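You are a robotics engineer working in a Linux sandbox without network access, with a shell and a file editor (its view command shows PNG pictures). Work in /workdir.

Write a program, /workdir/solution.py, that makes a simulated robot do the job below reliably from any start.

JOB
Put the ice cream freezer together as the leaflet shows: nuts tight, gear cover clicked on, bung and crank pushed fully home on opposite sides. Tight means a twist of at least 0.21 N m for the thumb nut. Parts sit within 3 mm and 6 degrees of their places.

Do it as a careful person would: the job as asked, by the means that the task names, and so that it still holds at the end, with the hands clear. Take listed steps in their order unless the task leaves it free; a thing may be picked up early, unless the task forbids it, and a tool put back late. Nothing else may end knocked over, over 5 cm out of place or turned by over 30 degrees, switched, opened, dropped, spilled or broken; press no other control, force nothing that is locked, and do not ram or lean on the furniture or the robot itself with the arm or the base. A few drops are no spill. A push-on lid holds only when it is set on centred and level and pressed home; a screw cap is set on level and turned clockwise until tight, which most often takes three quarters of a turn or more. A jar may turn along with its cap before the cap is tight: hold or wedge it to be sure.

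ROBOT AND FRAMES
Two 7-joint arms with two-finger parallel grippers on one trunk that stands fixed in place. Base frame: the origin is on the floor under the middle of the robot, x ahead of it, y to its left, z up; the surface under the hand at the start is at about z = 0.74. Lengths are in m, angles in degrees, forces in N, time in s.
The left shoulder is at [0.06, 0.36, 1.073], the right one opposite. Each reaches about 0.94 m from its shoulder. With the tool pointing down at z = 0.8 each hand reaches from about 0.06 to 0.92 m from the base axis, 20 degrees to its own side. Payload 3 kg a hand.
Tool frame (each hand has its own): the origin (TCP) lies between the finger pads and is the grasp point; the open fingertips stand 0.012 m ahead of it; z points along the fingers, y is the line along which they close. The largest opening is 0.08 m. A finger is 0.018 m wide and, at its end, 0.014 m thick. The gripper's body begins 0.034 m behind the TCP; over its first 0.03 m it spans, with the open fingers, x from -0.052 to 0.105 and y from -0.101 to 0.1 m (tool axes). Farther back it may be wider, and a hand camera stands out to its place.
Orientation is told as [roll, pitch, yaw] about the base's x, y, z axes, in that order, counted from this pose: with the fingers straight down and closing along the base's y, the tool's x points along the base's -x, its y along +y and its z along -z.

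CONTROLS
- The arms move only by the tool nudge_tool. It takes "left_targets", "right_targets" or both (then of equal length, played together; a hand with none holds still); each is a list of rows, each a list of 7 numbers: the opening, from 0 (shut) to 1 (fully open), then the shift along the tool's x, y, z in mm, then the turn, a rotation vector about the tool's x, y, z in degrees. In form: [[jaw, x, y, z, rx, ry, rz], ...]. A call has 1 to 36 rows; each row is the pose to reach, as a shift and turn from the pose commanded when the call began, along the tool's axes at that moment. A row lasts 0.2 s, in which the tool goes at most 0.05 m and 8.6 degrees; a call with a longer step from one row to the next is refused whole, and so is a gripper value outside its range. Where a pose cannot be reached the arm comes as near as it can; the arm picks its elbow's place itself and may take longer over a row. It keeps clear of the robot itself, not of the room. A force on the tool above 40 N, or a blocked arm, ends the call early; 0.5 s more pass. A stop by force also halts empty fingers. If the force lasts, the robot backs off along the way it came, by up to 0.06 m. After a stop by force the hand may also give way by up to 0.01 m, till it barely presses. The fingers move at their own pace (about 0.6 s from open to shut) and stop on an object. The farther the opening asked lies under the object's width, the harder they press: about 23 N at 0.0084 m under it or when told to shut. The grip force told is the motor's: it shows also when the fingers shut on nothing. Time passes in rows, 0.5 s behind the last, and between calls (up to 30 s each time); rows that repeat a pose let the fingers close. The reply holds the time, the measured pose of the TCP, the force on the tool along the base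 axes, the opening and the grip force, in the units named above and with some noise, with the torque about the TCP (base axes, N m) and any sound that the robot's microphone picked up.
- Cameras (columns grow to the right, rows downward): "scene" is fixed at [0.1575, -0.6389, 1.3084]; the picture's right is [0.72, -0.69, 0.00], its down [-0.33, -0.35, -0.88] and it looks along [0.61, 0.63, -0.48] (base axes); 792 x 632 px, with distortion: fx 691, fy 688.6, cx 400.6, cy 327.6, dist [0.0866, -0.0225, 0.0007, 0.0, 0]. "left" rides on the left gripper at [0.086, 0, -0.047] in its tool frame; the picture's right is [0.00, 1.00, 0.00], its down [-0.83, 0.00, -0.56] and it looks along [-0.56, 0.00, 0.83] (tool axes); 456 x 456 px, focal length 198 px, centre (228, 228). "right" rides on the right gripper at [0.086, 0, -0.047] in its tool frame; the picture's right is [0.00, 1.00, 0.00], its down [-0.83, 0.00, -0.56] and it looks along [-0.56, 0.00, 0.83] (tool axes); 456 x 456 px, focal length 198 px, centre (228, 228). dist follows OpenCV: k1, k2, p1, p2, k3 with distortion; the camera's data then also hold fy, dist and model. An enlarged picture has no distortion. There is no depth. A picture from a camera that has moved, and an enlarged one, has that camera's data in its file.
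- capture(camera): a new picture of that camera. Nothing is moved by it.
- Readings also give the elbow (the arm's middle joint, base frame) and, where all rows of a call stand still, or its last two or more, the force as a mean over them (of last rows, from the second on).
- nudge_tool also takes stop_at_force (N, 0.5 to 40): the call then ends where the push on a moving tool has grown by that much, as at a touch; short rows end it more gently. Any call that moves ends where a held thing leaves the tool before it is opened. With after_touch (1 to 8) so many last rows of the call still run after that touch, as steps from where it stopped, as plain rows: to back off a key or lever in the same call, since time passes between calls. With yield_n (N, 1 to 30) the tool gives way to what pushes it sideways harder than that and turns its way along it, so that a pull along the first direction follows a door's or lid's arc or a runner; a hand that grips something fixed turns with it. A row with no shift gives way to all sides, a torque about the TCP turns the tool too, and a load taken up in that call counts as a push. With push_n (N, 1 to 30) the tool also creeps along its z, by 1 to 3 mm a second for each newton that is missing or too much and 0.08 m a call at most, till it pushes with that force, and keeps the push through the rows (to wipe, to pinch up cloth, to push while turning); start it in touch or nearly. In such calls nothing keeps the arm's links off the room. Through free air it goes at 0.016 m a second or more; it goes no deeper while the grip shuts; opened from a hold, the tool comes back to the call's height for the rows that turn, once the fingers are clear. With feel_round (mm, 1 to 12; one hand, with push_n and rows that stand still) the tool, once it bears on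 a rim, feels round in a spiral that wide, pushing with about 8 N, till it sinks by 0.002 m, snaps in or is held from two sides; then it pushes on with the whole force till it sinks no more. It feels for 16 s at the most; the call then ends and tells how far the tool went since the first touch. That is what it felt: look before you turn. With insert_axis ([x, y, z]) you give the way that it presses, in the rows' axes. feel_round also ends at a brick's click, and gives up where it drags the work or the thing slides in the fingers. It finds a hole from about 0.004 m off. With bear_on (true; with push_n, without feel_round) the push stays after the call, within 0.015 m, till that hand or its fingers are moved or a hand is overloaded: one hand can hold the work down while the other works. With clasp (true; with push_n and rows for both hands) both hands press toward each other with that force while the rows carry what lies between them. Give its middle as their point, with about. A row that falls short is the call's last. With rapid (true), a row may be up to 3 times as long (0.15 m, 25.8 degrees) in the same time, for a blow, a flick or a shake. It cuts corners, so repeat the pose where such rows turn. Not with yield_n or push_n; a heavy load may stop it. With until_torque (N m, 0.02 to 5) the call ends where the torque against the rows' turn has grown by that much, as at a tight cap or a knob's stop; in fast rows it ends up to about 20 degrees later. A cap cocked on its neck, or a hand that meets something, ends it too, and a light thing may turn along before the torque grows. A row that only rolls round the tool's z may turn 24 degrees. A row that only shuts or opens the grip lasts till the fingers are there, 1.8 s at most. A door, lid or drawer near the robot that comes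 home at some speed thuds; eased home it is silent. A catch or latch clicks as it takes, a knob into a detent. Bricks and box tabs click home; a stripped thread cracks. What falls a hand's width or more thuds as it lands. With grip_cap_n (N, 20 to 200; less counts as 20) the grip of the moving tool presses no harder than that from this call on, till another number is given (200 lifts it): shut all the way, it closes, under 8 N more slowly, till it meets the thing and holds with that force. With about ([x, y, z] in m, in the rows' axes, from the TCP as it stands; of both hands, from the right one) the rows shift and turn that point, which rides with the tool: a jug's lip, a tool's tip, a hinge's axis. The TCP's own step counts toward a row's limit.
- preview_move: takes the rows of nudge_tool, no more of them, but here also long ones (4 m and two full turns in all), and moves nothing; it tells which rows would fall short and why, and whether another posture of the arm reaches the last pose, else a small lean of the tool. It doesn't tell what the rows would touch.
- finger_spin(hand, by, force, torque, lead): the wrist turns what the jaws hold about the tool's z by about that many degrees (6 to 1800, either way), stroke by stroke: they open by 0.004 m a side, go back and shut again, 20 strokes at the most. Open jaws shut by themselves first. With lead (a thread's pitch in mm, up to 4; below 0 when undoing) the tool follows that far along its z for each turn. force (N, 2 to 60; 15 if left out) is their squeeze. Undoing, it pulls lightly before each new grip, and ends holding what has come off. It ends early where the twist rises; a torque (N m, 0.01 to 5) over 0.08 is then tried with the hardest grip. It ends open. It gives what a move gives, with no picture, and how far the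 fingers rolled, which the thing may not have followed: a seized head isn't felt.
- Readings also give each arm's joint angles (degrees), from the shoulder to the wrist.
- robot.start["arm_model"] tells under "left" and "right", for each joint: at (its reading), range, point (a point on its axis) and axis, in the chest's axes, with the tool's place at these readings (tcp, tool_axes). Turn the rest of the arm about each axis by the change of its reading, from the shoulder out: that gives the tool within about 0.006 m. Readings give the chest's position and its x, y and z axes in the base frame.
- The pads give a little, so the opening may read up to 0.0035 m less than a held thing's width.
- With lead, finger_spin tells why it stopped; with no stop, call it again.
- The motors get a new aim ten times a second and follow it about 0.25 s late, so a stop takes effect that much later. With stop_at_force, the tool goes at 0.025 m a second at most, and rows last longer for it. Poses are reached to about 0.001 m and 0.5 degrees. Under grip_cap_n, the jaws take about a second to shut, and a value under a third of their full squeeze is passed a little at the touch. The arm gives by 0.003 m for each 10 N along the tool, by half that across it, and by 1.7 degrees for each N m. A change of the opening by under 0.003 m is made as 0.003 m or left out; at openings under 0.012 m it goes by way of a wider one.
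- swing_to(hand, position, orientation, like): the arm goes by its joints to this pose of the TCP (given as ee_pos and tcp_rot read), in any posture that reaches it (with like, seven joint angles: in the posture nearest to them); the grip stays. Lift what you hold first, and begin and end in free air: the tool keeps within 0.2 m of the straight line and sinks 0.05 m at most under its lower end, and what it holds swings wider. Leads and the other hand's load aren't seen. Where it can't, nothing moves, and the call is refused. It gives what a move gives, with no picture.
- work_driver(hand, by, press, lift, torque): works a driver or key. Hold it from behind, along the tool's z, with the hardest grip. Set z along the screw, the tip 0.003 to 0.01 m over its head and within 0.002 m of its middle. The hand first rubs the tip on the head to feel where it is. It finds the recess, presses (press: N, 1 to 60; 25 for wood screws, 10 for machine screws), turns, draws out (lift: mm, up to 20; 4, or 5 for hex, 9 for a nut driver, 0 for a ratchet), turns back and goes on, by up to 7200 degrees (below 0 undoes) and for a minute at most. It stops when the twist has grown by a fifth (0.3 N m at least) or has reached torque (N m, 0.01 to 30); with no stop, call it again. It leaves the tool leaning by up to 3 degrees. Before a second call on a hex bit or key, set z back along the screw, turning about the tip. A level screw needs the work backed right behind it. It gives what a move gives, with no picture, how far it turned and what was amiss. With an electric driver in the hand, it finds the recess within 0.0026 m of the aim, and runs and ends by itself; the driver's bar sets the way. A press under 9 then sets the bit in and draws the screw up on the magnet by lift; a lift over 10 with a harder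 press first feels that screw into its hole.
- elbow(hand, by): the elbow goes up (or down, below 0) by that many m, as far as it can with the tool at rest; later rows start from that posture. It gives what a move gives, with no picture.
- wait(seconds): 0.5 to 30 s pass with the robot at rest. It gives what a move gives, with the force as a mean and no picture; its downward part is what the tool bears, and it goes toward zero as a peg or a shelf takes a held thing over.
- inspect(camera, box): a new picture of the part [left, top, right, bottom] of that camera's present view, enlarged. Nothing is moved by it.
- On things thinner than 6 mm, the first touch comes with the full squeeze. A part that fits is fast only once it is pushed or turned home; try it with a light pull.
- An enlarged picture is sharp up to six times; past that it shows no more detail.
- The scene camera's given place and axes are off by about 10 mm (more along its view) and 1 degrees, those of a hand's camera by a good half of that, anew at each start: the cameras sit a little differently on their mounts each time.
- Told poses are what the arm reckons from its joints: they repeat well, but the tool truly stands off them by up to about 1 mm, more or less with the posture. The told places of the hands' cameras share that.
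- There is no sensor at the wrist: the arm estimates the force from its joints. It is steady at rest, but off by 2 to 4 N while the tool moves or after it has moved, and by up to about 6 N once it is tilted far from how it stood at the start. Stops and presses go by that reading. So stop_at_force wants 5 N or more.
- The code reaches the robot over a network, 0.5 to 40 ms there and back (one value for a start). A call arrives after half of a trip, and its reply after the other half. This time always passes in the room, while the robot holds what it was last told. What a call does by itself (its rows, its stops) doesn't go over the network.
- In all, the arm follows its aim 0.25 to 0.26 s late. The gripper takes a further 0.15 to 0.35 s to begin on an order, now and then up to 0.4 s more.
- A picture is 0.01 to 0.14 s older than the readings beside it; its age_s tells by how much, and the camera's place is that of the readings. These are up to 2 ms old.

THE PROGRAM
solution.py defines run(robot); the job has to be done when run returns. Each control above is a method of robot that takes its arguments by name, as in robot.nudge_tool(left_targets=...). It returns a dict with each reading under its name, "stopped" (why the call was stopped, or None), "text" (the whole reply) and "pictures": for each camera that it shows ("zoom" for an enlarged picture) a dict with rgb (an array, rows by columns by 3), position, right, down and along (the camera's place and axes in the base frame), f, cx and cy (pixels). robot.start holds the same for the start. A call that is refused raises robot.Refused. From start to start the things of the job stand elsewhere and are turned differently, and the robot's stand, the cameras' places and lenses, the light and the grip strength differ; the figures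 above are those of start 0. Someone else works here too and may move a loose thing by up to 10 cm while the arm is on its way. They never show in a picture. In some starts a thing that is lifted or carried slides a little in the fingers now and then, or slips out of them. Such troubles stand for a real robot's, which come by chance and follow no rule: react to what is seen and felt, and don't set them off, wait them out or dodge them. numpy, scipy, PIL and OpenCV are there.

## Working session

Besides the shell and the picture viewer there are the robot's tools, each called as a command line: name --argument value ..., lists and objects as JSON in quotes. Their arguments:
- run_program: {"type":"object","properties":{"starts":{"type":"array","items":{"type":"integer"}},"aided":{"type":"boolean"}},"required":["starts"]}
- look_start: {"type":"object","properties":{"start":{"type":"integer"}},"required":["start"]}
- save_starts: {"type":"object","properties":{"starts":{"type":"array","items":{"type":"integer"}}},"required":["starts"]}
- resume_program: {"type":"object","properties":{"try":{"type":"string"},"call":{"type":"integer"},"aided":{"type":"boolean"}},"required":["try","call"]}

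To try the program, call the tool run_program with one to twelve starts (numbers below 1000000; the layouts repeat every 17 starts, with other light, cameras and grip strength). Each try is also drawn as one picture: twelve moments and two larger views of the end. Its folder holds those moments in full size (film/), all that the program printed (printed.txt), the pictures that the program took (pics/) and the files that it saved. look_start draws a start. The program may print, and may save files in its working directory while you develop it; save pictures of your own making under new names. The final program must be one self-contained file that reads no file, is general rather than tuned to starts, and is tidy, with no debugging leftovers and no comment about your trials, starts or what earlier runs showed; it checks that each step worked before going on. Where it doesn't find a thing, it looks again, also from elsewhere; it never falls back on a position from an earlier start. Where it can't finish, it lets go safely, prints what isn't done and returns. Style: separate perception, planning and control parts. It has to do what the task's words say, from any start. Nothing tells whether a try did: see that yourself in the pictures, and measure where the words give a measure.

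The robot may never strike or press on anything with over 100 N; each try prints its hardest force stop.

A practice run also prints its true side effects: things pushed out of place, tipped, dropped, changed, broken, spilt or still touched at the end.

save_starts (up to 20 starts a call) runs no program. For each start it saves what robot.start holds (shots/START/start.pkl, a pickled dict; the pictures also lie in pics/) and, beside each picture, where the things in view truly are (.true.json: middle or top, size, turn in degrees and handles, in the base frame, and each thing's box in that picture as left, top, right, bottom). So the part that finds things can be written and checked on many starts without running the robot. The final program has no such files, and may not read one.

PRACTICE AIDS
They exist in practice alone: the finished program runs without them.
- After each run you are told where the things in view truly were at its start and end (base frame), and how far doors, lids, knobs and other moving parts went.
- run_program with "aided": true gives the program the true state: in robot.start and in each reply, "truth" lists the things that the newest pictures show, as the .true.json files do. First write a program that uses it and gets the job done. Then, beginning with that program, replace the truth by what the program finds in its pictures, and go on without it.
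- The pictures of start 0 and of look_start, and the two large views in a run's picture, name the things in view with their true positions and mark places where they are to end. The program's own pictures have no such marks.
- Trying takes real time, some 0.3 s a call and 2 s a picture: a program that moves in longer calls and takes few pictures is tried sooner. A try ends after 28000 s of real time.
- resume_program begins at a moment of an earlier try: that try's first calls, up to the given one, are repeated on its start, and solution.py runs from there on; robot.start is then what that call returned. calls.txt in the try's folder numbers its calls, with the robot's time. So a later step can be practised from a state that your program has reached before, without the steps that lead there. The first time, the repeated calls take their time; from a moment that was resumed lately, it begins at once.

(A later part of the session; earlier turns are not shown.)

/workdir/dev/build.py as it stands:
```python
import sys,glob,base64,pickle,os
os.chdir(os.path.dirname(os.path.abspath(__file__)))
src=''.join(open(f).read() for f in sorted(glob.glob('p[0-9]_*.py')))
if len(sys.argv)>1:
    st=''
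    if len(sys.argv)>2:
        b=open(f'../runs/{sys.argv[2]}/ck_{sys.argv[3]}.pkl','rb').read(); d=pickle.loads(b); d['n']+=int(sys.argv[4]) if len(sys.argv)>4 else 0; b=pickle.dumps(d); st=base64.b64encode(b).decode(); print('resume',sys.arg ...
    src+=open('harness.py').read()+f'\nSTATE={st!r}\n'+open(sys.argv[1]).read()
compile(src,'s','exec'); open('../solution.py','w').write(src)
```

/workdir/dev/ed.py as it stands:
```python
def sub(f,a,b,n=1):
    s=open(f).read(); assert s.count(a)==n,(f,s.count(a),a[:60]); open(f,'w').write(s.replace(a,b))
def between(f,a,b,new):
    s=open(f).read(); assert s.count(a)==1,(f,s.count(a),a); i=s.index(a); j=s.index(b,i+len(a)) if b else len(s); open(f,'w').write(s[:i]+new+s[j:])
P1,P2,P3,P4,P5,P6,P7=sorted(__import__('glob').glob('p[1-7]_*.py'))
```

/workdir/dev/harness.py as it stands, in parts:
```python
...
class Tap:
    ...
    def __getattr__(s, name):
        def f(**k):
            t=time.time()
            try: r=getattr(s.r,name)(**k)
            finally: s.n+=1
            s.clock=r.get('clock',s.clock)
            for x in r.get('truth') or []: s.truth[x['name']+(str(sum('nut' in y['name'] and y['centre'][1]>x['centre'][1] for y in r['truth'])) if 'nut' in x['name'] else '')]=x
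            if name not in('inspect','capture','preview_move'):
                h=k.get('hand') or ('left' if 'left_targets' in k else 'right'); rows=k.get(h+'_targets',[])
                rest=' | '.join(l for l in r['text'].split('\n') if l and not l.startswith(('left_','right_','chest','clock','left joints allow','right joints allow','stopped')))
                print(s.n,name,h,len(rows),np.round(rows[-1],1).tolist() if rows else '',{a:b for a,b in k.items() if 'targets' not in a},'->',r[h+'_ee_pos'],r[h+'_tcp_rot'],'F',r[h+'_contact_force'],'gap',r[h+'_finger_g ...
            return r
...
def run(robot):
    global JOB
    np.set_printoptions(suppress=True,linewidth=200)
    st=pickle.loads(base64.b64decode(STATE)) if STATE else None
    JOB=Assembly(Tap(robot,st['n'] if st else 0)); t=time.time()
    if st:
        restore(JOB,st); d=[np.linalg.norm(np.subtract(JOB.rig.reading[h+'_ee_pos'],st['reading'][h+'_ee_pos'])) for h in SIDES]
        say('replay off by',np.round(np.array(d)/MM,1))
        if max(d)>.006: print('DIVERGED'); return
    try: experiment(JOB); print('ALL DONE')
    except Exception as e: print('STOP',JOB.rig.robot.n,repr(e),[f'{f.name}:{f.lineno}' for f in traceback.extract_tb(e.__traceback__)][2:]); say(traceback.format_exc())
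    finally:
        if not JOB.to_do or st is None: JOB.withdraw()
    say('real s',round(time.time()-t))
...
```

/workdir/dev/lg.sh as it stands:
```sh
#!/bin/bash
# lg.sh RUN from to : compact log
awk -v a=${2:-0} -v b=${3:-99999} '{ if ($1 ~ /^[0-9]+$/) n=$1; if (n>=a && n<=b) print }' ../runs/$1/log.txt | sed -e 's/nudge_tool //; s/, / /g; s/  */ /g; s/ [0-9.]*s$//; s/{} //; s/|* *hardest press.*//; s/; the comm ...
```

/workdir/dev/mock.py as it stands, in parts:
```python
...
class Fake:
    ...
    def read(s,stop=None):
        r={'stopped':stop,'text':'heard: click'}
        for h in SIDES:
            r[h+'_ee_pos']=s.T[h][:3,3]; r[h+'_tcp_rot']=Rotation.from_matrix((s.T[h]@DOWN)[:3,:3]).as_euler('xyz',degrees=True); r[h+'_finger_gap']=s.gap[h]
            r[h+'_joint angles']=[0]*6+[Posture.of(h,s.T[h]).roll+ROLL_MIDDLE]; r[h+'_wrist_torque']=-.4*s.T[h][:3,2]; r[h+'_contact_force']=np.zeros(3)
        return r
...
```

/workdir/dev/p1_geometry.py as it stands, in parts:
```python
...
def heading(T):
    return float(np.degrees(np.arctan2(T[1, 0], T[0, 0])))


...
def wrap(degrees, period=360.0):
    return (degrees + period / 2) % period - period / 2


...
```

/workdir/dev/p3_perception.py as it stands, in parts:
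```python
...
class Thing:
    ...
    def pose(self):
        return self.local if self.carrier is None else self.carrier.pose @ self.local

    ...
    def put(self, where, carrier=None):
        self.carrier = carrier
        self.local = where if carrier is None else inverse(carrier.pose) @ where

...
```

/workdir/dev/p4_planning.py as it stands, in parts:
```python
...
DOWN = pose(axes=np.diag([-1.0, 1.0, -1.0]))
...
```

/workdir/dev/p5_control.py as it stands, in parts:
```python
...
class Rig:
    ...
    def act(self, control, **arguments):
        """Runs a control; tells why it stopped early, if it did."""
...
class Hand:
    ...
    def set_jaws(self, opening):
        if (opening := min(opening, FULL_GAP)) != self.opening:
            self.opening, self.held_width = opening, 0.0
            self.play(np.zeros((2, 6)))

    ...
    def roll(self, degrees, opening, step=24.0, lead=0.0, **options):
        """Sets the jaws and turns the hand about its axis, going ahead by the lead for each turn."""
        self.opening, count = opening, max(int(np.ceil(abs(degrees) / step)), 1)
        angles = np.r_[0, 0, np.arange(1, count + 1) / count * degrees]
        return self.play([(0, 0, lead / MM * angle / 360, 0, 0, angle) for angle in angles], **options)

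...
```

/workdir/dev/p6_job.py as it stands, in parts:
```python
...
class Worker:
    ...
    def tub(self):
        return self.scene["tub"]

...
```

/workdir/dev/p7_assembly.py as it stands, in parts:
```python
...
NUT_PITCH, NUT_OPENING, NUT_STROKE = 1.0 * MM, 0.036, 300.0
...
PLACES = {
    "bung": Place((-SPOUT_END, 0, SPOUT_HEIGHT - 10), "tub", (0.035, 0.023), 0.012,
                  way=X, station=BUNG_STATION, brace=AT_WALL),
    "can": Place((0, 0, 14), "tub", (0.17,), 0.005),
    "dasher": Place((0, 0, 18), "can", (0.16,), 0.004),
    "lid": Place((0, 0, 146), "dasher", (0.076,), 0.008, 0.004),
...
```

```bash
cd /workdir/dev; ./lg.sh 036_start52 260 335 230 | cut -c1-230
```

```text
261 right 6 [0.8 -68.3 -99.2 103.6 -0.1 -5.2 0.1] -> [0.5839 -0.126 1.0064] [0.0 4.8 -44.6] F [1.0 1.2 0.9] gap 0.0596 0 t 500.8
262 right 5 [0.8 -52.8 -90.8 99.7 -0.0 -4.8 0.4] {'stop_at_force': 15} -> [0.5519 -0.2221 0.9027] [0.0 0.2 -45.0] F [1.4 2.1 2.1] gap 0.0596 0 t 507.1
264 right 10 [0.8 -37.6 -49.4 -0.0 0.1 -0.2 -75.0] -> [0.5432 -0.2833 0.9028] [-0.2 0.0 30.0] F [1.0 1.6 -0.4] gap 0.0596 0 t 509.8
# agree first nut [0.82 0.98] [ 587.5 -264. 755.2] rot [-179.3 0.9 -168.4] v1
## [265] identify first nut [ 588. -258.] [ 587.5 -264. 755.2] rot [-179.3 0.9 -168.4] tumbled
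## [265] grip first nut right [ 587.5 -264. 754.2] rot [-179.9 1.1 161.6]
266 right 7 [0.5 -48.0 -5.1 78.6 0.4 -0.9 48.4] {'stop_at_force': 15} -> [0.5875 -0.2643 0.8237] [-0.3 -0.9 -18.4] F [0.5 1.2 0.2] gap 0.0416 0 t 525.8
# agree first nut [0.9 0.96] [ 587.1 -263.9 755.2] rot [-179.3 0.9 -176.8] v3
268 right 2 [0.5 1.0 0.5 34.5 -0.0 -0.2 8.4] -> [0.5876 -0.2637 0.7899] [-0.2 -1.5 -26.9] F [0.6 1.5 0.6] gap 0.0416 0 t 526.9
269 right 2 [0.5 1.1 -0.3 27.7 -0.1 0.4 -0.1] {'stop_at_force': 10} -> [0.5867 -0.2638 0.7619] [0.0 -1.0 -26.8] F [0.6 1.6 0.4] gap 0.0416 0 t 528.5
270 right 1 [0.5 -0.3 0.1 7.7 0.1 -0.1 0.0] {'stop_at_force': 10} -> [0.5871 -0.2639 0.7542] [0.0 -1.0 -26.8] F [1.3 1.8 0.4] gap 0.0416 0 t 529.4
271 right 2 [0.0 0.0 0.0 0.0 0.0 0.0 0.0] -> [0.5872 -0.2641 0.7542] [0.0 -1.0 -26.8] F [1.4 1.7 0.3] gap 0.0255 27 t 530.7
272 right 3 [0.0 -0.2 0.0 -10.0 0.0 0.0 0.0] -> [0.5872 -0.2635 0.7636] [0.0 -1.0 -26.8] F [0.5 1.4 -0.2] gap 0.0255 27 t 531.8
273 right 3 [0.0 -0.3 0.0 -20.0 0.0 0.0 0.0] -> [0.5868 -0.264 0.7845] [0.0 -1.0 -26.8] F [0.3 1.2 -1.5] gap 0.0255 27 t 533.0
# agree first nut [0.96 0.95] right [-0.5 0.6 -0.5] rot [ -0.4 0.2 -30.1] v4
## [274] take_over first nut right A [ 660. 240. 1100.] rot [90. 15. 15.] B [ 656.8 252.1 1100. ] rot [-75. -90. 0.]
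275 right 30 [0.0 156.6 482.0 -317.8 -79.8 43.6 -20.1] -> [0.6598 0.2399 1.0982] [89.5 14.7 14.6] F [1.5 -1.8 0.1] gap 0.0255 27 t 539.7
276 left 14 [0.5 -274.7 -69.9 -2.0 37.2 -88.8 41.5] -> [0.6391 0.3206 1.0983] [77.3 -89.5 -152.3] F [-0.4 0.5 -3.6] gap 0.0405 0 t 543.2
# agree first nut [0.96 0.94] right [-0.6 0.1 -1.3] rot [ 0.7 0. -30. ] v5
278 left 2 [0.5 1.1 0.1 36.7 0.4 -1.4 -0.2] -> [0.6484 0.2848 1.0969] [168.5 -88.6 116.1] F [0.2 1.3 -4.2] gap 0.0405 0 t 544.2
279 left 2 [0.5 0.0 0.1 26.4 0.0 0.1 -0.0] {'stop_at_force': 10} -> [0.6557 0.2594 1.0972] [167.5 -88.6 117.1] F [-0.5 0.4 -4.5] gap 0.0405 0 t 545.8
280 left 1 [0.5 -0.3 -0.6 8.0 0.0 0.1 -0.0] {'stop_at_force': 10} -> [0.657 0.2509 1.0979] [167.4 -88.6 117.1] F [-1.4 0.1 -4.0] gap 0.0405 0 t 546.7
281 left 2 [0.0 0.0 0.0 0.0 0.0 0.0 0.0] -> [0.6572 0.251 1.0979] [167.3 -88.6 117.3] F [-0.5 0.1 -4.1] gap 0.0273 27 t 548.0
282 right 2 [0.5 0.0 0.0 0.0 0.0 0.0 0.0] -> [0.6595 0.2396 1.0983] [89.4 14.7 14.6] F [3.0 -0.8 0.2] gap 0.0396 0 t 549.3
283 right 2 [0.5 -0.0 0.0 -15.0 0.0 0.0 0.0] -> [0.6636 0.2252 1.0992] [89.4 14.7 14.6] F [1.8 -1.0 -0.5] gap 0.0396 0 t 550.3
284 right 4 [0.5 0.0 0.0 -75.0 0.0 0.0 0.0] -> [0.6821 0.1525 1.0995] [89.4 14.8 14.4] F [1.9 -1.6 -0.4] gap 0.0396 0 t 551.6
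285 right 24 [0.5 407.6 -92.4 -565.9 90.7 0.5 -15.9] -> [0.4209 -0.4992 1.1207] [0.2 5.3 24.9] F [1.2 1.0 -0.8] gap 0.0396 0 t 557.8
# agree first nut [0.96 0.81] left [ 1.5 0.3 11.8] rot [178.4 -0.3 -74.9] v6
## [286] set_down first nut [ 610. -160. 740.] rot [ 0. 0. -168.4]
287 left 18 [0.0 81.4 -149.2 385.3 -8.9 89.5 -10.1] -> [0.6095 -0.1605 1.0266] [-0.8 -1.4 -63.3] F [-0.9 0.1 -0.5] gap 0.0273 27 t 562.1
288 left 9 [0.0 5.1 4.0 249.7 -0.1 -0.0 -0.0] {'stop_at_force': 15} -> [0.6106 -0.1614 0.7761] [-0.9 -1.4 -63.3] F [-0.1 1.0 -0.3] gap 0.0268 27 t 572.6
289 left 2 [0.0 0.9 0.3 24.7 -0.2 -0.0 -0.0] {'stop_at_force': 8} -> [0.6105 -0.1617 0.7527] [-0.6 -1.5 -63.3] F [-0.8 -1.3 3.7] gap 0.0268 27 t 574.2
290 left 2 [0.6 0.0 0.0 0.0 0.0 0.0 0.0] -> [0.6094 -0.163 0.7529] [-0.4 -1.6 -63.4] F [-3.1 -1.9 3.3] gap 0.0462 0 t 575.6
291 left 2 [0.6 -0.4 -0.1 -15.0 0.0 0.0 0.0] -> [0.6103 -0.1608 0.7664] [-0.6 -1.5 -63.3] F [-0.6 0.3 0.9] gap 0.0469 0 t 576.5
292 left 3 [0.6 -1.2 -0.5 -45.0 0.0 0.0 0.0] -> [0.6099 -0.1612 0.8112] [-0.6 -1.5 -63.3] F [-0.8 0.2 -0.6] gap 0.0469 0 t 577.6
# agree first nut [0.96 0.95] [ 610.9 -160.7 740. ] rot [ -0. -0. -168.4] v7
## [293] grip first nut right [ 610.9 -160.7 753.5] rot [-180. 0. -48.4]
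294 left 30 [0.6 667.7 124.0 -327.7 0.6 6.1 -38.3] -> [0.4201 0.4997 1.121] [-0.1 5.0 -25.0] F [-0.3 -0.3 -0.1] gap 0.0469 0 t 585.1
295 right 7 [0.6 -134.2 89.1 105.4 3.2 -1.9 -41.9] -> [0.4946 -0.3672 1.0036] [-0.1 3.2 67.0] F [-0.4 1.3 0.1] gap 0.0484 0 t 587.8
296 right 10 [0.6 -245.2 -26.1 166.7 1.7 -2.9 -64.6] {'stop_at_force': 15} -> [0.6111 -0.1602 0.8237] [0.2 0.0 131.6] F [-0.3 0.1 -0.6] gap 0.0484 0 t 601.0
# agree first nut [0.96 0.95] [ 609.9 -159.8 740. ] rot [ 0. 0. -168.4] v8
298 right 2 [0.6 -1.1 0.5 35.2 0.2 0.0 -0.0] -> [0.6102 -0.1593 0.789] [-0.3 0.1 131.6] F [0.7 1.6 1.3] gap 0.0484 0 t 602.0
299 right 2 [0.6 0.2 0.7 27.5 -0.3 -0.1 -0.0] {'stop_at_force': 10} -> [0.6104 -0.1594 0.7614] [0.2 0.1 131.6] F [0.7 0.9 0.3] gap 0.0484 0 t 603.7
300 right 1 [0.6 -0.0 0.6 7.9 0.2 -0.1 -0.0] {'stop_at_force': 10} -> [0.6092 -0.1603 0.753] [-0.1 -0.3 131.7] F [1.3 1.1 1.5] gap 0.0484 0 t 604.5
301 right 2 [0.0 0.0 0.0 0.0 0.0 0.0 0.0] -> [0.6093 -0.1602 0.753] [-0.1 -0.3 131.7] F [0.8 2.5 0.5] gap 0.0255 27 t 606.3
302 right 3 [0.0 -0.1 -0.0 -10.0 0.0 0.0 0.0] -> [0.6091 -0.1607 0.763] [-0.1 -0.3 131.7] F [0.8 1.0 -2.2] gap 0.0255 28 t 607.5
303 right 3 [0.0 -0.1 -0.0 -20.0 0.0 0.0 0.0] -> [0.6093 -0.1603 0.7832] [-0.1 -0.3 131.7] F [1.5 1.8 -2.2] gap 0.0255 27 t 608.9
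# agree first nut [0.95 0.95] right [ 0.6 0. 13.6] rot [-179.2 -0.5 120.1] v9
305 right 14 [0.0 -17.5 -195.9 -191.3 -0.0 -0.8 -4.1] -> [0.7436 -0.0174 0.9745] [-0.1 -1.1 135.7] F [1.1 0.3 -0.3] gap 0.0255 27 t 612.6
306 right 1 [0.0 0.8 -0.2 -0.4 0.0 0.1 -0.1] {'stop_at_force': 10} -> [0.7448 -0.0179 0.9757] [-0.1 -1.1 135.7] F [-0.2 2.5 -0.3] gap 0.0255 27 t 613.3
# agree first nut [0.96 0.97] right [ 0.7 -0.1 13.8] rot [-179.1 -0.7 120.1] v10
# agree tub [0.89 0.79] [670. 53.7 738.8] rot [ 0.2 0.2 -134.4] v12
# agree first stud [0.88 0. ] tub [ -0.1 104.3 0. ] rot [-0. -0. -0.] v14
309 right 1 [0.0 0.3 1.3 0.7 -0.0 0.2 -0.0] {'stop_at_force': 10} -> [0.7439 -0.0194 0.9744] [0.0 -0.6 136.2] F [1.2 0.7 0.5] gap 0.0255 26 t 614.5
310 right 3 [0.0 0.0 -0.5 13.4 0.1 -0.3 0.5] {'stop_at_force': 10} -> [0.7439 -0.0188 0.9612] [-0.1 -1.1 135.7] F [0.6 1.1 -1.2] gap 0.0255 27 t 615.7
# agree first nut [0.98 0.97] right [ 0.5 0.1 13.6] rot [-179.2 -0.7 120.1] v16
# agree tub [0.88 0.85] [669.9 53.2 739.2] rot [ 0.3 0.2 -134.3] v18
# agree first stud [0.93 0. ] tub [ -0. 104.3 0.1] rot [0. 0. 0.] v20
313 right 1 [0.0 0.6 0.0 -0.1 -0.2 0.4 -0.1] {'stop_at_force': 10} -> [0.7443 -0.0185 0.9612] [0.0 -0.6 135.6] F [1.8 1.4 -2.4] gap 0.0255 27 t 616.8
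314 right 16 [0.0 0.9 0.4 22.9 -0.1 -0.1 -0.2] {'stop_at_force': 15.0} -> [0.7443 -0.0192 0.9507] [0.1 -0.7 135.6] F [0.4 0.3 0.3] gap 0.0255 27 t 620.1 stopped in row 14 (right hand): FORCE
## [314] FEEL first nut [ 0. -0.1 9.4] rot [ 0. -0. -30.2]
315 right 19 [0.0 0.0 -0.0 2.2 0.0 0.0 0.0] -> [0.7449 -0.0194 0.9474] [0.0 -0.7 135.6] F [1.4 2.8 -2.5] gap 0.0255 27 t 624.4
316 right 7 [0.0 -0.3 0.2 9.1 -0.1 -0.0 -0.2] {'stop_at_force': 15.0} -> [0.7448 -0.0191 0.9474] [-0.3 -0.5 136.2] F [0.3 1.9 9.0] gap 0.0255 27 t 626.4
## [316] release first nut [-0.5 0.2 6.1] rot [ 0. 0.4 -29.6]
317 right 2 [0.5 0.0 0.0 0.0 0.0 0.0 0.0] -> [0.7447 -0.0192 0.9474] [-0.3 -0.5 136.2] F [0.8 2.5 -0.6] gap 0.0407 0 t 627.9
318 right 2 [0.5 -0.1 -0.1 -15.0 0.0 0.0 0.0] -> [0.7445 -0.0192 0.9544] [-0.3 -0.5 136.2] F [1.2 2.0 0.4] gap 0.0407 0 t 628.8
319 right 2 [0.5 -0.2 -0.1 -25.0 0.0 0.0 0.0] -> [0.7442 -0.0187 0.979] [0.1 -0.6 136.2] F [-0.2 1.7 -0.7] gap 0.0407 0 t 629.9
320 right 1 [0.4 1.1 -0.1 5.2 0.1 0.6 1.2] {'stop_at_force': 15} -> [0.7445 -0.0199 0.9743] [-0.3 0.0 134.9] F [2.0 2.3 0.5] gap 0.0356 0 t 631.2
321 right 7 [0.4 0.0 0.0 0.0 0.0 0.0 102.2] -> [0.7454 -0.02 0.9737] [0.0 -0.3 32.3] F [0.5 1.1 -0.1] gap 0.0356 0 t 633.1
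# agree first nut [0.96 0.95] tub [ -2.5 105. 193.2] rot [ 0. 0.4 -29.6] v22
323 right 10 [0.4 0.0 0.0 -0.0 0.0 0.0 -180.0] -> [0.7455 -0.0197 0.9741] [-0.1 0.1 -147.0] F [0.1 1.7 -0.5] gap 0.0356 0 t 635.8
# agree first nut [0.96 0.95] tub [ -1. 105.4 193.6] rot [ 0. 0.4 -29.6] v23
325 right 8 [0.4 0.3 -0.9 28.5 -0.1 -0.1 -0.0] {'stop_at_force': 10} -> [0.745 -0.019 0.9457] [-0.1 0.1 -147.4] F [1.4 0.5 0.8] gap 0.0356 0 t 638.0
326 right 3 [0.4 0.0 0.0 -0.0 0.0 0.0 -3.9] -> [0.7448 -0.0186 0.9457] [-0.1 0.1 -143.6] F [0.1 0.6 1.9] gap 0.0356 0 t 639.1
327 right 3 [0.4 0.0 0.0 0.0 0.0 0.0 15.0] -> [0.7446 -0.0181 0.9457] [-0.2 0.1 -158.6] F [-0.2 1.1 0.9] gap 0.0356 0 t 640.2
328 right 2 [0.0 0.0 0.0 0.0 0.0 0.0 0.0] -> [0.7452 -0.0194 0.9459] [-0.2 0.1 -158.5] F [1.3 0.1 0.3] gap 0.0273 27 t 641.4
329 right 14 [0.0 0.0 0.0 0.8 0.0 0.0 285.0] {'until_torque': 0.28} -> [0.7451 -0.0197 0.945] [-0.1 -0.1 -83.8] F [4.2 -2.3 0.0] gap 0.0273 27 t 646.8
330 right 14 [0.4 0.0 0.0 -0.0 0.0 0.0 -287.1] -> [0.745 -0.0184 0.9452] [-0.1 0.1 -156.0] F [0.4 1.4 -1.4] gap 0.0363 0 t 651.2
331 right 3 [0.4 0.0 0.0 0.0 0.0 0.0 15.0] -> [0.7449 -0.0184 0.9453] [-0.2 0.0 -171.6] F [1.0 1.4 -0.5] gap 0.0363 0 t 652.3
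332 right 2 [0.0 0.0 0.0 0.0 0.0 0.0 0.0] -> [0.7451 -0.0193 0.9455] [-0.1 0.0 -171.6] F [2.9 0.7 -0.4] gap 0.0273 27 t 653.7
333 right 14 [0.0 0.0 0.0 0.8 0.0 0.0 285.0] {'until_torque': 0.28} -> [0.745 -0.0199 0.9443] [0.0 -0.1 -96.7] F [-1.2 -2.2 0.4] gap 0.0273 27 t 657.4
334 right 15 [0.4 0.0 0.0 -0.0 0.0 0.0 -300.6] -> [0.7452 -0.0195 0.9437] [0.1 0.1 -155.4] F [0.4 2.3 0.4] gap 0.0363 0 t 661.8
335 right 3 [0.4 0.0 0.0 0.0 0.0 0.0 15.0] -> [0.7452 -0.0192 0.9438] [0.0 0.1 -170.8] F [1.4 1.6 -0.6] gap 0.0363 0 t 662.9
```

```bash
cd /workdir/dev; ./lg.sh 036_start52 336 396 330 | cut -c1-330
```

```text
336 right 2 [0.0 0.0 0.0 0.0 0.0 0.0 0.0] -> [0.7453 -0.0191 0.9438] [0.0 0.1 -170.8] F [3.4 0.7 -0.3] gap 0.0255 27 t 664.2
337 right 14 [0.0 0.0 0.0 0.8 0.0 0.0 285.0] {'until_torque': 0.28} -> [0.7455 -0.0201 0.9431] [-0.1 -0.2 -96.1] F [1.1 -3.2 0.0] gap 0.0255 26 t 668.8
338 right 15 [0.4 0.0 0.0 -0.0 0.0 0.0 -300.3] -> [0.7441 -0.0178 0.9435] [-0.1 0.0 -155.2] F [0.3 1.0 0.4] gap 0.0365 0 t 673.1
339 right 3 [0.4 0.0 0.0 0.0 0.0 0.0 15.0] -> [0.7448 -0.0191 0.9434] [-0.1 -0.1 -170.6] F [0.6 1.1 -0.9] gap 0.0365 0 t 674.4
340 right 2 [0.0 0.0 0.0 0.0 0.0 0.0 0.0] -> [0.745 -0.0196 0.9434] [0.0 0.0 -170.5] F [2.0 -0.3 -0.5] gap 0.0271 27 t 675.7
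341 right 14 [0.0 0.0 0.0 0.8 0.0 0.0 285.0] {'until_torque': 0.28} -> [0.7452 -0.0187 0.9427] [0.0 -0.1 -95.3] F [1.5 -0.6 0.0] gap 0.0255 27 t 679.5
342 right 6 [0.4 0.0 0.0 -0.0 0.0 0.0 -90.0] -> [0.745 -0.0187 0.9423] [0.0 0.0 -5.2] F [-0.1 1.0 -0.5] gap 0.0365 0 t 681.6
343 right 4 [0.0 0.0 0.0 0.0 0.0 0.0 7.0] -> [0.7453 -0.0191 0.9427] [0.0 0.0 -12.3] F [2.5 -1.4 0.2] gap 0.0255 28 t 683.3
344 right 4 [0.0 0.0 0.0 0.0 0.0 0.0 7.0] -> [0.7453 -0.0191 0.9427] [0.0 0.0 -19.6] F [3.7 -2.0 0.3] gap 0.0255 27 t 684.7
345 right 4 [0.0 0.0 0.0 0.0 0.0 0.0 7.0] -> [0.7453 -0.019 0.9427] [0.0 0.0 -26.5] F [2.3 0.5 -0.6] gap 0.0255 27 t 686.0
346 right 4 [0.0 0.0 0.0 0.0 0.0 0.0 7.0] -> [0.7453 -0.019 0.9427] [0.0 0.0 -33.5] F [3.8 -0.2 -0.7] gap 0.0255 27 t 687.3
347 right 4 [0.0 0.0 0.0 0.0 0.0 0.0 7.0] -> [0.7453 -0.019 0.9426] [0.0 0.0 -40.4] F [2.7 -1.5 -0.6] gap 0.0255 26 t 688.7
348 right 4 [0.0 0.0 0.0 0.0 0.0 0.0 7.0] -> [0.7454 -0.0189 0.9426] [0.0 0.0 -47.5] F [3.2 -1.7 -0.2] gap 0.0255 27 t 690.0
349 right 4 [0.0 0.0 0.0 0.0 0.0 0.0 7.0] -> [0.7454 -0.0189 0.9426] [0.0 0.0 -54.5] F [2.8 -1.2 -0.5] gap 0.0255 27 t 691.3
350 right 4 [0.0 0.0 0.0 0.0 0.0 0.0 7.0] -> [0.7454 -0.0189 0.9425] [0.0 0.0 -61.4] F [1.3 -1.2 0.4] gap 0.0255 27 t 692.7
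351 right 4 [0.0 0.0 0.0 0.0 0.0 0.0 7.0] -> [0.7455 -0.0188 0.9425] [0.0 0.0 -68.4] F [3.6 -1.2 -0.5] gap 0.0255 27 t 694.0
352 right 4 [0.0 0.0 0.0 0.0 0.0 0.0 7.0] -> [0.7455 -0.0188 0.9425] [0.0 0.0 -75.4] F [3.1 -0.4 0.8] gap 0.0255 27 t 695.3
## [352] holds_fast False
353 right 14 [0.4 0.0 0.0 -0.0 0.0 0.0 -280.6] -> [0.7447 -0.0181 0.943] [0.0 0.0 -154.6] F [1.3 1.4 -0.3] gap 0.0365 0 t 699.1
354 right 3 [0.4 0.0 0.0 0.0 0.0 0.0 15.0] -> [0.7447 -0.0189 0.943] [0.0 0.0 -170.0] F [-0.1 1.5 -0.9] gap 0.0365 0 t 700.2
355 right 2 [0.0 0.0 0.0 0.0 0.0 0.0 0.0] -> [0.7449 -0.0191 0.9428] [0.0 0.0 -170.0] F [1.8 1.2 0.8] gap 0.0255 27 t 701.5
356 right 14 [0.0 0.0 0.0 0.8 0.0 0.0 285.0] {'until_torque': 0.28} -> [0.7457 -0.0209 0.9415] [-0.1 -0.1 -95.1] F [-1.2 -2.4 1.9] gap 0.0255 27 t 706.1
357 right 15 [0.4 0.0 0.0 -0.0 0.0 0.0 -299.2] -> [0.7449 -0.0183 0.9417] [0.1 0.0 -155.1] F [0.8 0.9 -0.7] gap 0.0365 0 t 710.4
358 right 3 [0.4 0.0 0.0 0.0 0.0 0.0 15.0] -> [0.7448 -0.0188 0.9414] [0.0 0.0 -170.8] F [0.4 0.5 0.7] gap 0.0365 0 t 711.8
359 right 2 [0.0 0.0 0.0 0.0 0.0 0.0 0.0] -> [0.7451 -0.0193 0.9415] [0.0 0.0 -170.8] F [2.1 -0.4 0.7] gap 0.0271 27 t 713.1
360 right 14 [0.0 0.0 0.0 0.8 0.0 0.0 285.0] {'until_torque': 0.28} -> [0.7459 -0.021 0.9409] [0.0 -0.1 -96.2] F [5.8 -3.9 1.0] gap 0.0255 27 t 716.9
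361 right 6 [0.4 0.0 0.0 -0.0 0.0 0.0 -90.0] -> [0.7443 -0.0182 0.9409] [-0.1 -0.1 -5.0] F [0.5 0.2 -0.1] gap 0.0365 0 t 719.7
362 right 4 [0.0 0.0 0.0 0.0 0.0 0.0 7.0] -> [0.7445 -0.0186 0.9409] [-0.1 -0.1 -12.7] F [1.1 0.6 -1.3] gap 0.0255 26 t 721.4
363 right 4 [0.0 0.0 0.0 0.0 0.0 0.0 7.0] -> [0.7446 -0.0184 0.9409] [-0.1 -0.1 -19.8] F [2.0 0.9 0.3] gap 0.0255 27 t 722.8
364 right 4 [0.0 0.0 0.0 0.0 0.0 0.0 7.0] -> [0.7447 -0.0182 0.9408] [-0.1 0.0 -26.5] F [-0.8 1.9 -0.6] gap 0.0255 27 t 724.1
365 right 4 [0.0 0.0 0.0 0.0 0.0 0.0 7.0] -> [0.7448 -0.0181 0.9408] [0.0 0.1 -33.7] F [-0.9 3.3 0.2] gap 0.0255 27 t 725.4
366 right 4 [0.0 0.0 0.0 0.0 0.0 0.0 7.0] -> [0.7447 -0.0186 0.9408] [0.0 0.1 -40.7] F [1.4 5.2 0.4] gap 0.0255 27 t 726.8
367 right 4 [0.0 0.0 0.0 0.0 0.0 0.0 7.0] -> [0.7448 -0.0186 0.9408] [0.0 0.1 -47.5] F [-0.5 0.8 0.9] gap 0.0255 28 t 728.1
368 right 4 [0.0 0.0 0.0 0.0 0.0 0.0 7.0] -> [0.7448 -0.0186 0.9408] [0.1 0.1 -54.7] F [1.7 1.2 0.6] gap 0.0255 28 t 729.4
369 right 4 [0.0 0.0 0.0 0.0 0.0 0.0 7.0] -> [0.7449 -0.0186 0.9409] [0.0 0.0 -61.5] F [-0.5 0.0 -0.4] gap 0.0255 27 t 730.8
370 right 4 [0.0 0.0 0.0 0.0 0.0 0.0 7.0] -> [0.745 -0.0186 0.9409] [0.0 0.1 -68.6] F [1.6 0.9 0.2] gap 0.0255 26 t 732.1
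371 right 4 [0.0 0.0 0.0 0.0 0.0 0.0 7.0] -> [0.7452 -0.0186 0.9409] [0.0 0.1 -75.7] F [0.7 0.1 0.2] gap 0.0255 27 t 733.4
## [371] holds_fast False
372 right 14 [0.4 0.0 0.0 -0.0 0.0 0.0 -281.6] -> [0.7447 -0.0181 0.9411] [0.1 0.1 -153.6] F [1.6 1.5 -0.6] gap 0.0365 0 t 737.0
373 right 3 [0.4 0.0 0.0 0.0 0.0 0.0 15.0] -> [0.7451 -0.0189 0.9412] [0.0 0.0 -169.1] F [0.4 1.9 -0.3] gap 0.0365 0 t 738.1
374 right 2 [0.0 0.0 0.0 0.0 0.0 0.0 0.0] -> [0.7458 -0.0194 0.9411] [-0.1 0.1 -169.2] F [2.1 0.8 -1.4] gap 0.0253 26 t 739.4
375 right 14 [0.0 0.0 0.0 0.8 0.0 0.0 285.0] {'until_torque': 0.28} -> [0.745 -0.0189 0.9412] [-0.1 0.0 164.2] F [1.3 -0.6 0.9] gap 0.0253 27 t 740.9 stopped in row 4 (right hand): the torque grew by the amount asked
376 right 4 [0.0 0.0 0.0 0.0 0.0 0.0 7.0] -> [0.7449 -0.0194 0.9411] [-0.1 0.0 157.5] F [3.4 1.2 -0.4] gap 0.0253 27 t 742.2
377 right 4 [0.0 0.0 0.0 0.0 0.0 0.0 7.0] -> [0.745 -0.0198 0.9408] [0.0 0.0 150.1] F [-1.9 -1.8 0.7] gap 0.0253 27 t 743.7
378 right 4 [0.0 0.0 0.0 0.0 0.0 0.0 7.0] -> [0.7454 -0.0195 0.9408] [-0.1 0.0 143.5] F [1.3 -0.1 -1.8] gap 0.0253 27 t 745.0
379 right 4 [0.0 0.0 0.0 0.0 0.0 0.0 7.0] -> [0.737 -0.0092 0.9511] [-1.7 -12.8 138.5] F [3.1 -3.1 -7.3] gap 0.0257 28 t 746.6 stopped in row 4 (right hand): the force on the tool passed its limit at 112 N (the readings are from after the stop) stops so far: 1 the hardest at 112 N
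380 right 4 [0.0 0.0 0.0 0.0 0.0 0.0 7.0] -> [0.7364 -0.0069 0.9528] [-0.9 -12.3 131.8] F [2.3 -1.9 -6.3] gap 0.0253 27 t 748.0 stops so far: 1 the hardest at 112 N
381 right 4 [0.0 0.0 0.0 0.0 0.0 0.0 7.0] -> [0.7369 -0.0074 0.9525] [0.7 -12.6 124.7] F [1.8 -1.8 -5.6] gap 0.0253 27 t 749.3 stops so far: 1 the hardest at 112 N
382 right 4 [0.0 0.0 0.0 0.0 0.0 0.0 7.0] -> [0.7376 -0.0069 0.9527] [2.0 -12.3 117.5] F [3.3 -2.5 -5.5] gap 0.0255 27 t 750.6 stops so far: 1 the hardest at 112 N
383 right 4 [0.0 0.0 0.0 0.0 0.0 0.0 7.0] -> [0.7381 -0.007 0.9526] [3.7 -12.0 110.4] F [2.8 -0.7 -6.2] gap 0.0255 27 t 752.0 stops so far: 1 the hardest at 112 N
384 right 4 [0.0 0.0 0.0 0.0 0.0 0.0 7.0] -> [0.7376 -0.0068 0.9531] [5.0 -11.4 103.3] F [4.4 -3.9 -5.7] gap 0.0257 27 t 753.3 stops so far: 1 the hardest at 112 N
385 right 4 [0.0 0.0 0.0 0.0 0.0 0.0 7.0] -> [0.738 -0.0071 0.9528] [6.4 -10.7 96.2] F [3.3 -2.5 -5.2] gap 0.0257 27 t 754.6 stops so far: 1 the hardest at 112 N
## [385] holds_fast False
386 right 7 [0.4 0.0 0.0 -0.0 0.0 0.0 -115.5] -> [0.7365 -0.006 0.9554] [-12.3 -1.1 -147.3] F [2.0 0.5 -1.2] gap 0.0361 0 t 757.4 stops so far: 1 the hardest at 112 N
387 right 3 [0.4 0.0 0.0 0.0 0.0 0.0 15.0] -> [0.7363 -0.006 0.9558] [-11.8 -4.7 -162.6] F [1.4 0.6 -0.5] gap 0.0359 0 t 758.8 stops so far: 1 the hardest at 112 N
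388 right 2 [0.0 0.0 0.0 0.0 0.0 0.0 0.0] -> [0.7371 -0.0073 0.958] [-11.7 -4.5 -162.7] F [2.4 -1.7 3.1] gap 0.0 21 t 760.1 stops so far: 1 the hardest at 112 N
## [388] TROUBLE the first nut is not where it should be ['_run_code' 'fit' 'secure' 'tighten' 'lose']
## [388] checkpoint recover_388
389 wait right 0 {'seconds': 1} -> [0.7371 -0.0073 0.958] [-11.7 -4.5 -162.7] F [2.6 -1.7 3.0] gap 0.0 21 t 761.6 stops so far: 1 the hardest at 112 N
390 left 2 [0.7 0.0 0.0 0.0 0.0 0.0 0.0] -> [0.4199 0.4993 1.1212] [0.0 5.1 -25.0] F [-0.4 0.2 -0.4] gap 0.0587 0 t 763.0 stops so far: 1 the hardest at 112 N
391 right 2 [0.2 0.0 0.0 0.0 0.0 0.0 0.0] -> [0.737 -0.0072 0.958] [-11.7 -4.5 -162.7] F [1.0 0.6 -0.8] gap 0.0121 0 t 764.7 stops so far: 1 the hardest at 112 N
392 right 2 [0.2 -3.3 -8.5 -41.0 0.0 0.0 0.0] -> [0.7365 -0.0057 0.9978] [-11.7 -4.5 -162.2] F [0.1 1.9 -0.5] gap 0.0121 0 t 765.7 stops so far: 1 the hardest at 112 N
## [392] checkpoint firstnut_392
393 right 13 [0.8 -0.9 49.4 -40.5 10.6 -2.6 91.2] -> [0.7553 -0.0596 1.0272] [0.1 -20.1 104.8] F [1.3 0.2 0.1] gap 0.0596 0 t 769.0 stops so far: 1 the hardest at 112 N
# agree tub [0.38 0.65] NO [671.6 75.5 742.6] rot [ -0.9 -0.1 -137.5] v24
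## [395] TROUBLE the tub is not where it should be ['find_lost' 'fell_into_place' 'review' 'see_tub' 'lose']
## [395] checkpoint recover_395
396 wait right 0 {'seconds': 1} -> [0.7554 -0.0597 1.0268] [0.1 -20.1 104.7] F [1.5 -0.1 0.1] gap 0.0596 0 t 771.4 stops so far: 1 the hardest at 112 N
```

```bash
cd /workdir/dev; grep -n "hardest" ../runs/0[23]*/log.txt | awk -F: '!s[$1]++' | cut -c1-330; echo; cat tn.py; python3 tn.py 033 | cut -c1-260; grep -n "def twist\|def holds_fast" -A22 old/v33/p7* old/v33/p5* | head -70
```

```text
../runs/031_start38/log.txt:372:316 nudge_tool left 2 [0.6, -0.4, -0.3, 27.2, 0.2, -0.0, 0.1] {'stop_at_force': 10} -> [0.6951, 0.2378, 0.7715] [0.1, -0.8, -44.9] F [-0.4, 1.1, -1.0] gap 0.0478 0 t 505.8 stopped in row 2 (left hand): the arm was blocked (forearm on something outside) the left forearm leant on something, up to 47
../runs/031_start39/log.txt:331:283 nudge_tool right 4 [0.0, 0.0, 0.0, 0.0, 0.0, 0.0, 7.0] {} -> [0.7479, -0.0278, 0.9426] [-0.2, 0.2, 124.5] F [0.5, -1.2, 1.0] gap 0.0254 32 t 471.2 stopped in row 4 (right hand): the force on the tool passed its limit at 40 N (the readings are from after the stop) stops so far: 1, the hardest a
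../runs/031_start42/log.txt:365:310 nudge_tool left 2 [0.6, -0.2, 0.7, 26.7, -0.1, -0.0, -0.3] {'stop_at_force': 10} -> [0.6746, 0.2601, 0.7755] [0.8, -1.0, -44.4] F [-1.6, 0.5, 0.7] gap 0.0484 0 t 534.6 stopped in row 2 (left hand): the arm was blocked (forearm on something outside) the left forearm leant on something, up to 44
../runs/032_start44/log.txt:314:277 nudge_tool right 10 [0.0, -43.8, 168.9, 203.1, 0.9, -0.8, 31.9] {} -> [0.665, -0.0704, 0.8883] [-3.3, -0.8, 119.5] F [-2.3, -1.4, 5.0] gap 0.0271 24 t 457.8 stopped in row 7 (right hand): the force on the tool passed its limit at 94 N (the readings are from after the stop) stops so far: 1, the
../runs/035_start52/log.txt:53:66 nudge_tool right 4 [0.8, -37.5, 0.3, 9.0, 0.2, 25.0, -0.1] {'stop_at_force': 15} -> [0.5956, -0.3, 0.9094] [-136.1, 49.2, 120.7] F [1.0, -1.6, -1.2] gap 0.0601 0 t 136.9 stopped in row 4 (right hand): the arm was blocked the right wrist leant on something, up to 41 N | hardest press of base, tru
../runs/036_start52/log.txt:140:379 nudge_tool right 4 [0.0, 0.0, 0.0, 0.0, 0.0, 0.0, 7.0] {} -> [0.737, -0.0092, 0.9511] [-1.7, -12.8, 138.5] F [3.1, -3.1, -7.3] gap 0.0257 28 t 746.6 stopped in row 4 (right hand): the force on the tool passed its limit at 112 N (the readings are from after the stop) stops so far: 1, the hardes

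import re,glob,sys,numpy as np
for f in sorted(sum((glob.glob(f'../runs/{p}*/log.txt') for p in sys.argv[1:]),[])):
    tot=0;out=[];gaps=[];on=False
    for l in open(f):
        if re.match(r'## .*release .* nut',l): tot=0; out=[]; on=True
        m=re.match(r'(\d+) nudge_tool (\w+) (\d+) \[(.*?)\] (\{.*?\}) -> (\[.*?\]) (\[.*?\]) F .* gap (\S+) (\d+)',l)
        if m:
            row=eval('['+m[4]+']'); yaw=eval(m[7])[2]
            if on and row[0]==0 and row[6]>1 and abs(row[1])<1e-6:
                a=row[6]
                if 'until' in m[5] and 'stopped' in l: a=(last-yaw)%360; out.append('T@%d'%(tot+a))
                tot+=a
                if row[6]<12: gaps.append(round(float(m[8])*1000,1)); F=m[9]
            last=yaw
        if 'twists' in l: out.append('%s %s'%(gaps,l.split('twists')[1].strip())); gaps=[]
        if re.match(r'## .*(DONE .* nut|TROUBLE)',l) and on and out: print(f.split('/')[2],F+'N',round(tot),' '.join(out).replace(', ',' '),l[l.index(']')+2:][:22]); out=[]
        if re.match(r'## .*(DONE .* nut)',l): on=False
033_start44 24N 2238 T@1800 [25.4 25.4 25.4 25.4 25.4 25.4 25.4 25.4 25.4 25.4] [ 0.03  0.09  0.35  0.15  0.38  0.28  0.11  0.28  0.14 -0.09] False T@2188 [25.4 25.4 25.4 25.4 25.4 25.7 26.7] [0.39 0.19 0.36 0.47 0.63 0.57 0.26] True DONE first nut [ -0.5 
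033_start44 24N 2188 T@1260 [27.4 27.4 27.4 27.4 27.4 27.4 27.4 27.4 27.4 27.4] [-0.05 -0.16 -0.01 -0.05 -0.1  -0.02 -0.    0.02 -0.12 -0.14] False T@2072 [25.7 25.7 25.7 25.7 25.7 25.7 25.7 25.7 25.7 25.7] [-0.12 -0.15 -0.09 -0.03 -0.11 -0.02 -0.19 -0.03 -0.0
033_start50 45N 2204 T@669 [25.4 25.4 25.4 25.4 25.4 25.4 25.4 25.4 25.4 25.4] [ 0.08  0.04  0.03  0.03 -0.08  0.15  0.12  0.    0.03  0.08] False T@1385 [25.4 25.4 25.4 25.4 25.4 25.4 25.4 25.4 25.4 25.4] [ 0.08  0.01  0.12 -0.01  0.25 -0.01  0.07  0.07  0.13
033_start50 45N 2208 T@1159 [26.9 26.9 26.9 26.9 26.9 26.9 26.9 26.9 26.9 26.9] [-0.14 -0.06 -0.09 -0.01 -0.07 -0.14 -0.06  0.06 -0.02  0.12] False T@1315 [25.4 25.4 25.4 25.4 25.4 25.4 25.4 25.4 25.4 25.4] [-0.06 -0.07 -0.04  0.03 -0.05 -0.08 -0.05 -0.03  0.0
033_start51 26N 2253 T@2182 [25.7 26.4 27.0 27.4 27.4 26.9 26.0 25.7 26.5 27.2] [-0.13  0.28  0.18  0.19  0.16 -0.1  -0.22  0.4   0.28  0.18] True DONE first nut [ -0.6 
033_start51 26N 2233 T@1579 [27.0 27.0 27.0 27.0 27.0 27.0 27.0 27.0 27.0 27.0] [ 0.04  0.02  0.08  0.08 -0.09 -0.11 -0.07  0.05 -0.11 -0.08] False T@2177 [25.7 25.7 25.7 25.7 25.7 25.7 26.4 27.0] [-0.06  0.08  0.17  0.29  0.2   0.35  0.35  0.08] True DONE sec
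033_start53 24N 2575 T@698 [27.3 27.3 27.3 27.3 27.3 27.3 27.3 27.3 27.3 27.3] [-0.29 -0.42 -0.32 -0.32 -0.24 -0.21 -0.27 -0.19 -0.17 -0.01] False T@2190 [25.7 26.3 27.0 27.3 27.6 27.0 26.3 25.5 26.5 27.3] [-0.29  0.17 -0.06 -0.1  -0.15 -0.35 -0.26 -0.07 -0.05
033_start55 42N 2210 T@2196 [25.5 26.6] [0.67 0.58] True DONE first nut [ -0.4 
033_start55 43N 2234 T@1016 [26.9 26.9 26.9 26.9 26.9 26.9 26.9 26.9 26.9 26.9] [-0.04  0.03 -0.01  0.07  0.01  0.03 -0.02 -0.09 -0.16  0.06] False T@2184 [25.5 25.5 25.5 25.5 25.5 25.9 26.6] [0.27 0.19 0.19 0.49 0.46 0.54 0.47] True TROUBLE the second nut
033_start55 43N 2276 T@2254 [25.5 26.2 26.9] [0.52 0.46 0.36] True DONE second nut [  -0.
old/v33/p7_assembly.py:406:    def holds_fast(hand):
old/v33/p7_assembly.py-407-        """Turns on slowly; tells whether the nut stands still, its corners forcing the jaws apart under a tight twist."""
old/v33/p7_assembly.py-408-        if hand.wound > NUT_STROKE / 2 - 65:
old/v33/p7_assembly.py-409-            hand.roll(-90, NUT_OPENING)
old/v33/p7_assembly.py-410-        twists, gaps = [], []
old/v33/p7_assembly.py-411-        for _ in range(10):
old/v33/p7_assembly.py-412-            hand.roll(7, 0.0, step=3.5)
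old/v33/p7_assembly.py-413-            twists.append(hand.twist)
old/v33/p7_assembly.py-414-            gaps.append(hand.gap)
old/v33/p7_assembly.py-415-            if gaps[-1] > min(gaps) + 0.9 * MM and sum(twist > TIGHT for twist in twists) > 1:
old/v33/p7_assembly.py-416-                return True
old/v33/p7_assembly.py-417-        return False
old/v33/p7_assembly.py-418-
old/v33/p7_assembly.py-419-    # Checking
old/v33/p7_assembly.py-420-
old/v33/p7_assembly.py-421-    def review(self, thing):
old/v33/p7_assembly.py-422-        """Looks at a part on the tub with an empty hand; tells whether it shows there."""
old/v33/p7_assembly.py-423-        top = np.r_[thing.position[:2], thing.outline[:, 2].max()]
old/v33/p7_assembly.py-424-        tools = [aimed_at(top, distance, yaw, pitch) for distance in (0.17, 0.23) for yaw in range(0, 360, 15) for pitch in (0, -20)]
old/v33/p7_assembly.py-425-        back = inverse(self.tub.pose)
old/v33/p7_assembly.py-426-        tools = [tool for tool in tools if not self.tub.shape.hides(apply(back, [top]), (back @ tool @ CAMERA)[:3, 3]).any()]
old/v33/p7_assembly.py-427-        hand = self.reach(tools, 0.06)
old/v33/p7_assembly.py-428-        views = self.look(hand, self.tub.outline, thing.outline[thing.outline[:, 2] > top[2] - 0.05])
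--
old/v33/p5_control.py:62:    def twist(self):
old/v33/p5_control.py-63-        """The torque on the tool against a turn about its z."""
old/v33/p5_control.py-64-        return -float(self.pose[:3, 2] @ self.read("wrist_torque"))
old/v33/p5_control.py-65-
old/v33/p5_control.py-66-    @property
old/v33/p5_control.py-67-    def wound(self):
old/v33/p5_control.py-68-        """How far the wrist is turned about the tool's z from the middle of its range."""
old/v33/p5_control.py-69-        return (self.read("joint angles")[6] - ROLL_MIDDLE) * (1 if self.side == "right" else -1)
old/v33/p5_control.py-70-
old/v33/p5_control.py-71-    def play(self, rows, **options):
old/v33/p5_control.py-72-        """Plays rows of shift (mm) and turn; tells why the call stopped, if it did."""
old/v33/p5_control.py-73-        targets = [[self.opening / FULL_GAP, *map(float, row)] for row in rows]
old/v33/p5_control.py-74-        stopped = self.rig.act("nudge_tool", **{f"{self.side}_targets": targets}, **options)
old/v33/p5_control.py-75-        if self.slipped:
old/v33/p5_control.py-76-            raise Trouble(f"the load slipped out of the {self.side} hand")
old/v33/p5_control.py-77-        return stopped
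old/v33/p5_control.py-78-
old/v33/p5_control.py-79-    def follow(self, poses, **options):
old/v33/p5_control.py-80-        while poses:
old/v33/p5_control.py-81-            steps = [inverse(self.pose) @ tool for tool in poses[:36]]
old/v33/p5_control.py-82-            steps = list(itertools.takewhile(lambda step: np.linalg.norm(rotation_of(step)) < 165, steps))
old/v33/p5_control.py-83-            if stopped := self.play([np.r_[step[:3, 3] / MM, rotation_of(step)] for step in steps], **options):
old/v33/p5_control.py-84-                return stopped
```

```bash
cd /workdir/dev; ./lg.sh 031_start39 276 286 200 | cut -c1-200; python3 - <<'E'
from ed import *
sub('harness.py',"'gap',r[h+'_finger_gap']","'Tz',r[h+'_wrist_torque'][2],'gap',r[h+'_finger_gap']")
E
cat > x.py <<'E'
def experiment(j):
    h=j.hands['right']; h.opening=0.; j.scene['first nut'].put(j.tub.pose@PLACES['first nut'].pose,j.tub)
    def tz(): return h.read('wrist_torque')[2]
    def rest(): j.rig.act('wait',seconds=1); return tz()
    y0=heading(h.pose@DOWN)
    for i in range(14):
        h.roll(4,0.,step=2); a=tz(); b=rest(); c=rest(); print(round(wrap(y0-heading(h.pose@DOWN))),a,b,c,h.gap)
        if b>.38: break
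    h.set_jaws(NUT_OPENING); print('open',tz(),rest(),rest())
    for k in range(5):
        h.roll(-25,NUT_OPENING); h.roll(20,NUT_OPENING); a=tz(); h.set_jaws(0.); b=tz(); g=h.gap; y=heading(h.pose@DOWN)
        s=h.roll(24,0.,step=3,until_torque=.3); c=tz(); d=rest(); g2=h.gap; t=wrap(y-heading(h.pose@DOWN)); h.set_jaws(NUT_OPENING)
        print('test',round(wrap(y0-y)),'open',a,'shut',b,g,'stop',bool(s),'after %.1f'%t,c,d,g2,'open',tz(),rest())
E
python3 build.py x.py 036_start52 firstnut_256 118; grep -n "^37[2-5]" ../runs/036_start52/calls.txt | cut -c1-150
```

```text
276 right 15 [0.4 0.0 0.0 -0.0 0.0 0.0 -300.2] -> [0.7469 -0.0257 0.9421] [-0.1 0.2 -154.1] F [-0.8 0.9 0.5] gap 0.036 0 t 455.6
277 right 3 [0.0 0.0 0.0 0.0 0.0 0.0 15.0] -> [0.747 -0.0259 0.9421] [-0.1 0.2 -169.1] F [1.5 0.6 -1.0] gap 0.0254 32 t 457.1
278 right 14 [0.0 0.0 0.0 0.8 0.0 0.0 285.0] {'until_torque': 0.28} -> [0.7466 -0.0258 0.9413] [0.1 0.2 -94.2] F [0.1 0.6 -0.1] gap 0.0254 32 t 461.2
279 right 15 [0.4 0.0 0.0 -0.0 0.0 0.0 -299.9] -> [0.7467 -0.025 0.9413] [0.0 0.1 -154.0] F [-1.2 1.7 -0.3] gap 0.0355 0 t 465.1
280 right 3 [0.0 0.0 0.0 0.0 0.0 0.0 15.0] -> [0.7472 -0.0259 0.9411] [0.0 0.1 -169.3] F [0.7 0.4 -0.5] gap 0.0269 32 t 466.6
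281 right 14 [0.0 0.0 0.0 0.8 0.0 0.0 285.0] {'until_torque': 0.28} -> [0.7467 -0.0268 0.9412] [-0.1 0.1 138.1] F [1.0 0.8 1.8] gap 0.0269 32 t 468.3 stopped in row 5 (right hand): the torque grew by 
282 right 4 [0.0 0.0 0.0 0.0 0.0 0.0 7.0] -> [0.7467 -0.0268 0.9412] [-0.1 0.0 131.3] F [2.1 0.2 -2.7] gap 0.0269 32 t 469.6
283 right 4 [0.0 0.0 0.0 0.0 0.0 0.0 7.0] -> [0.7479 -0.0278 0.9426] [-0.2 0.2 124.5] F [0.5 -1.2 1.0] gap 0.0254 32 t 471.2 stopped in row 4 (right hand): the force on the tool passed its limit at 40
284 right 4 [0.0 0.0 0.0 0.0 0.0 0.0 7.0] -> [0.7481 -0.0277 0.9426] [-0.2 0.1 117.8] F [1.9 -0.8 2.8] gap 0.0254 32 t 472.5 stops so far: 1 the hardest at 40 N
285 right 4 [0.0 0.0 0.0 0.0 0.0 0.0 7.0] -> [0.7481 -0.0277 0.9426] [-0.4 0.2 110.9] F [4.5 0.6 2.6] gap 0.0254 32 t 473.8 stops so far: 1 the hardest at 40 N
286 right 4 [0.0 0.0 0.0 0.0 0.0 0.0 7.0] -> [0.7479 -0.0281 0.9426] [-0.3 -0.1 103.9] F [4.8 1.1 2.5] gap 0.0254 32 t 475.1 stops so far: 1 the hardest at 40 N
resume 036_start52 call 374
372:372 737.0 s nudge_tool
373:373 738.1 s nudge_tool
374:374 739.4 s nudge_tool
375:375 740.9 s nudge_tool
```

```bash
cd /workdir/dev; sed -i "s/if max(d)>.006: print/if max(d)>.006 and not globals().get('LOOSE'): print/" harness.py; sed -i '1i LOOSE=True' x.py; python3 build.py x.py 036_start52 firstnut_256 118
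```

```text
resume 036_start52 call 374
```

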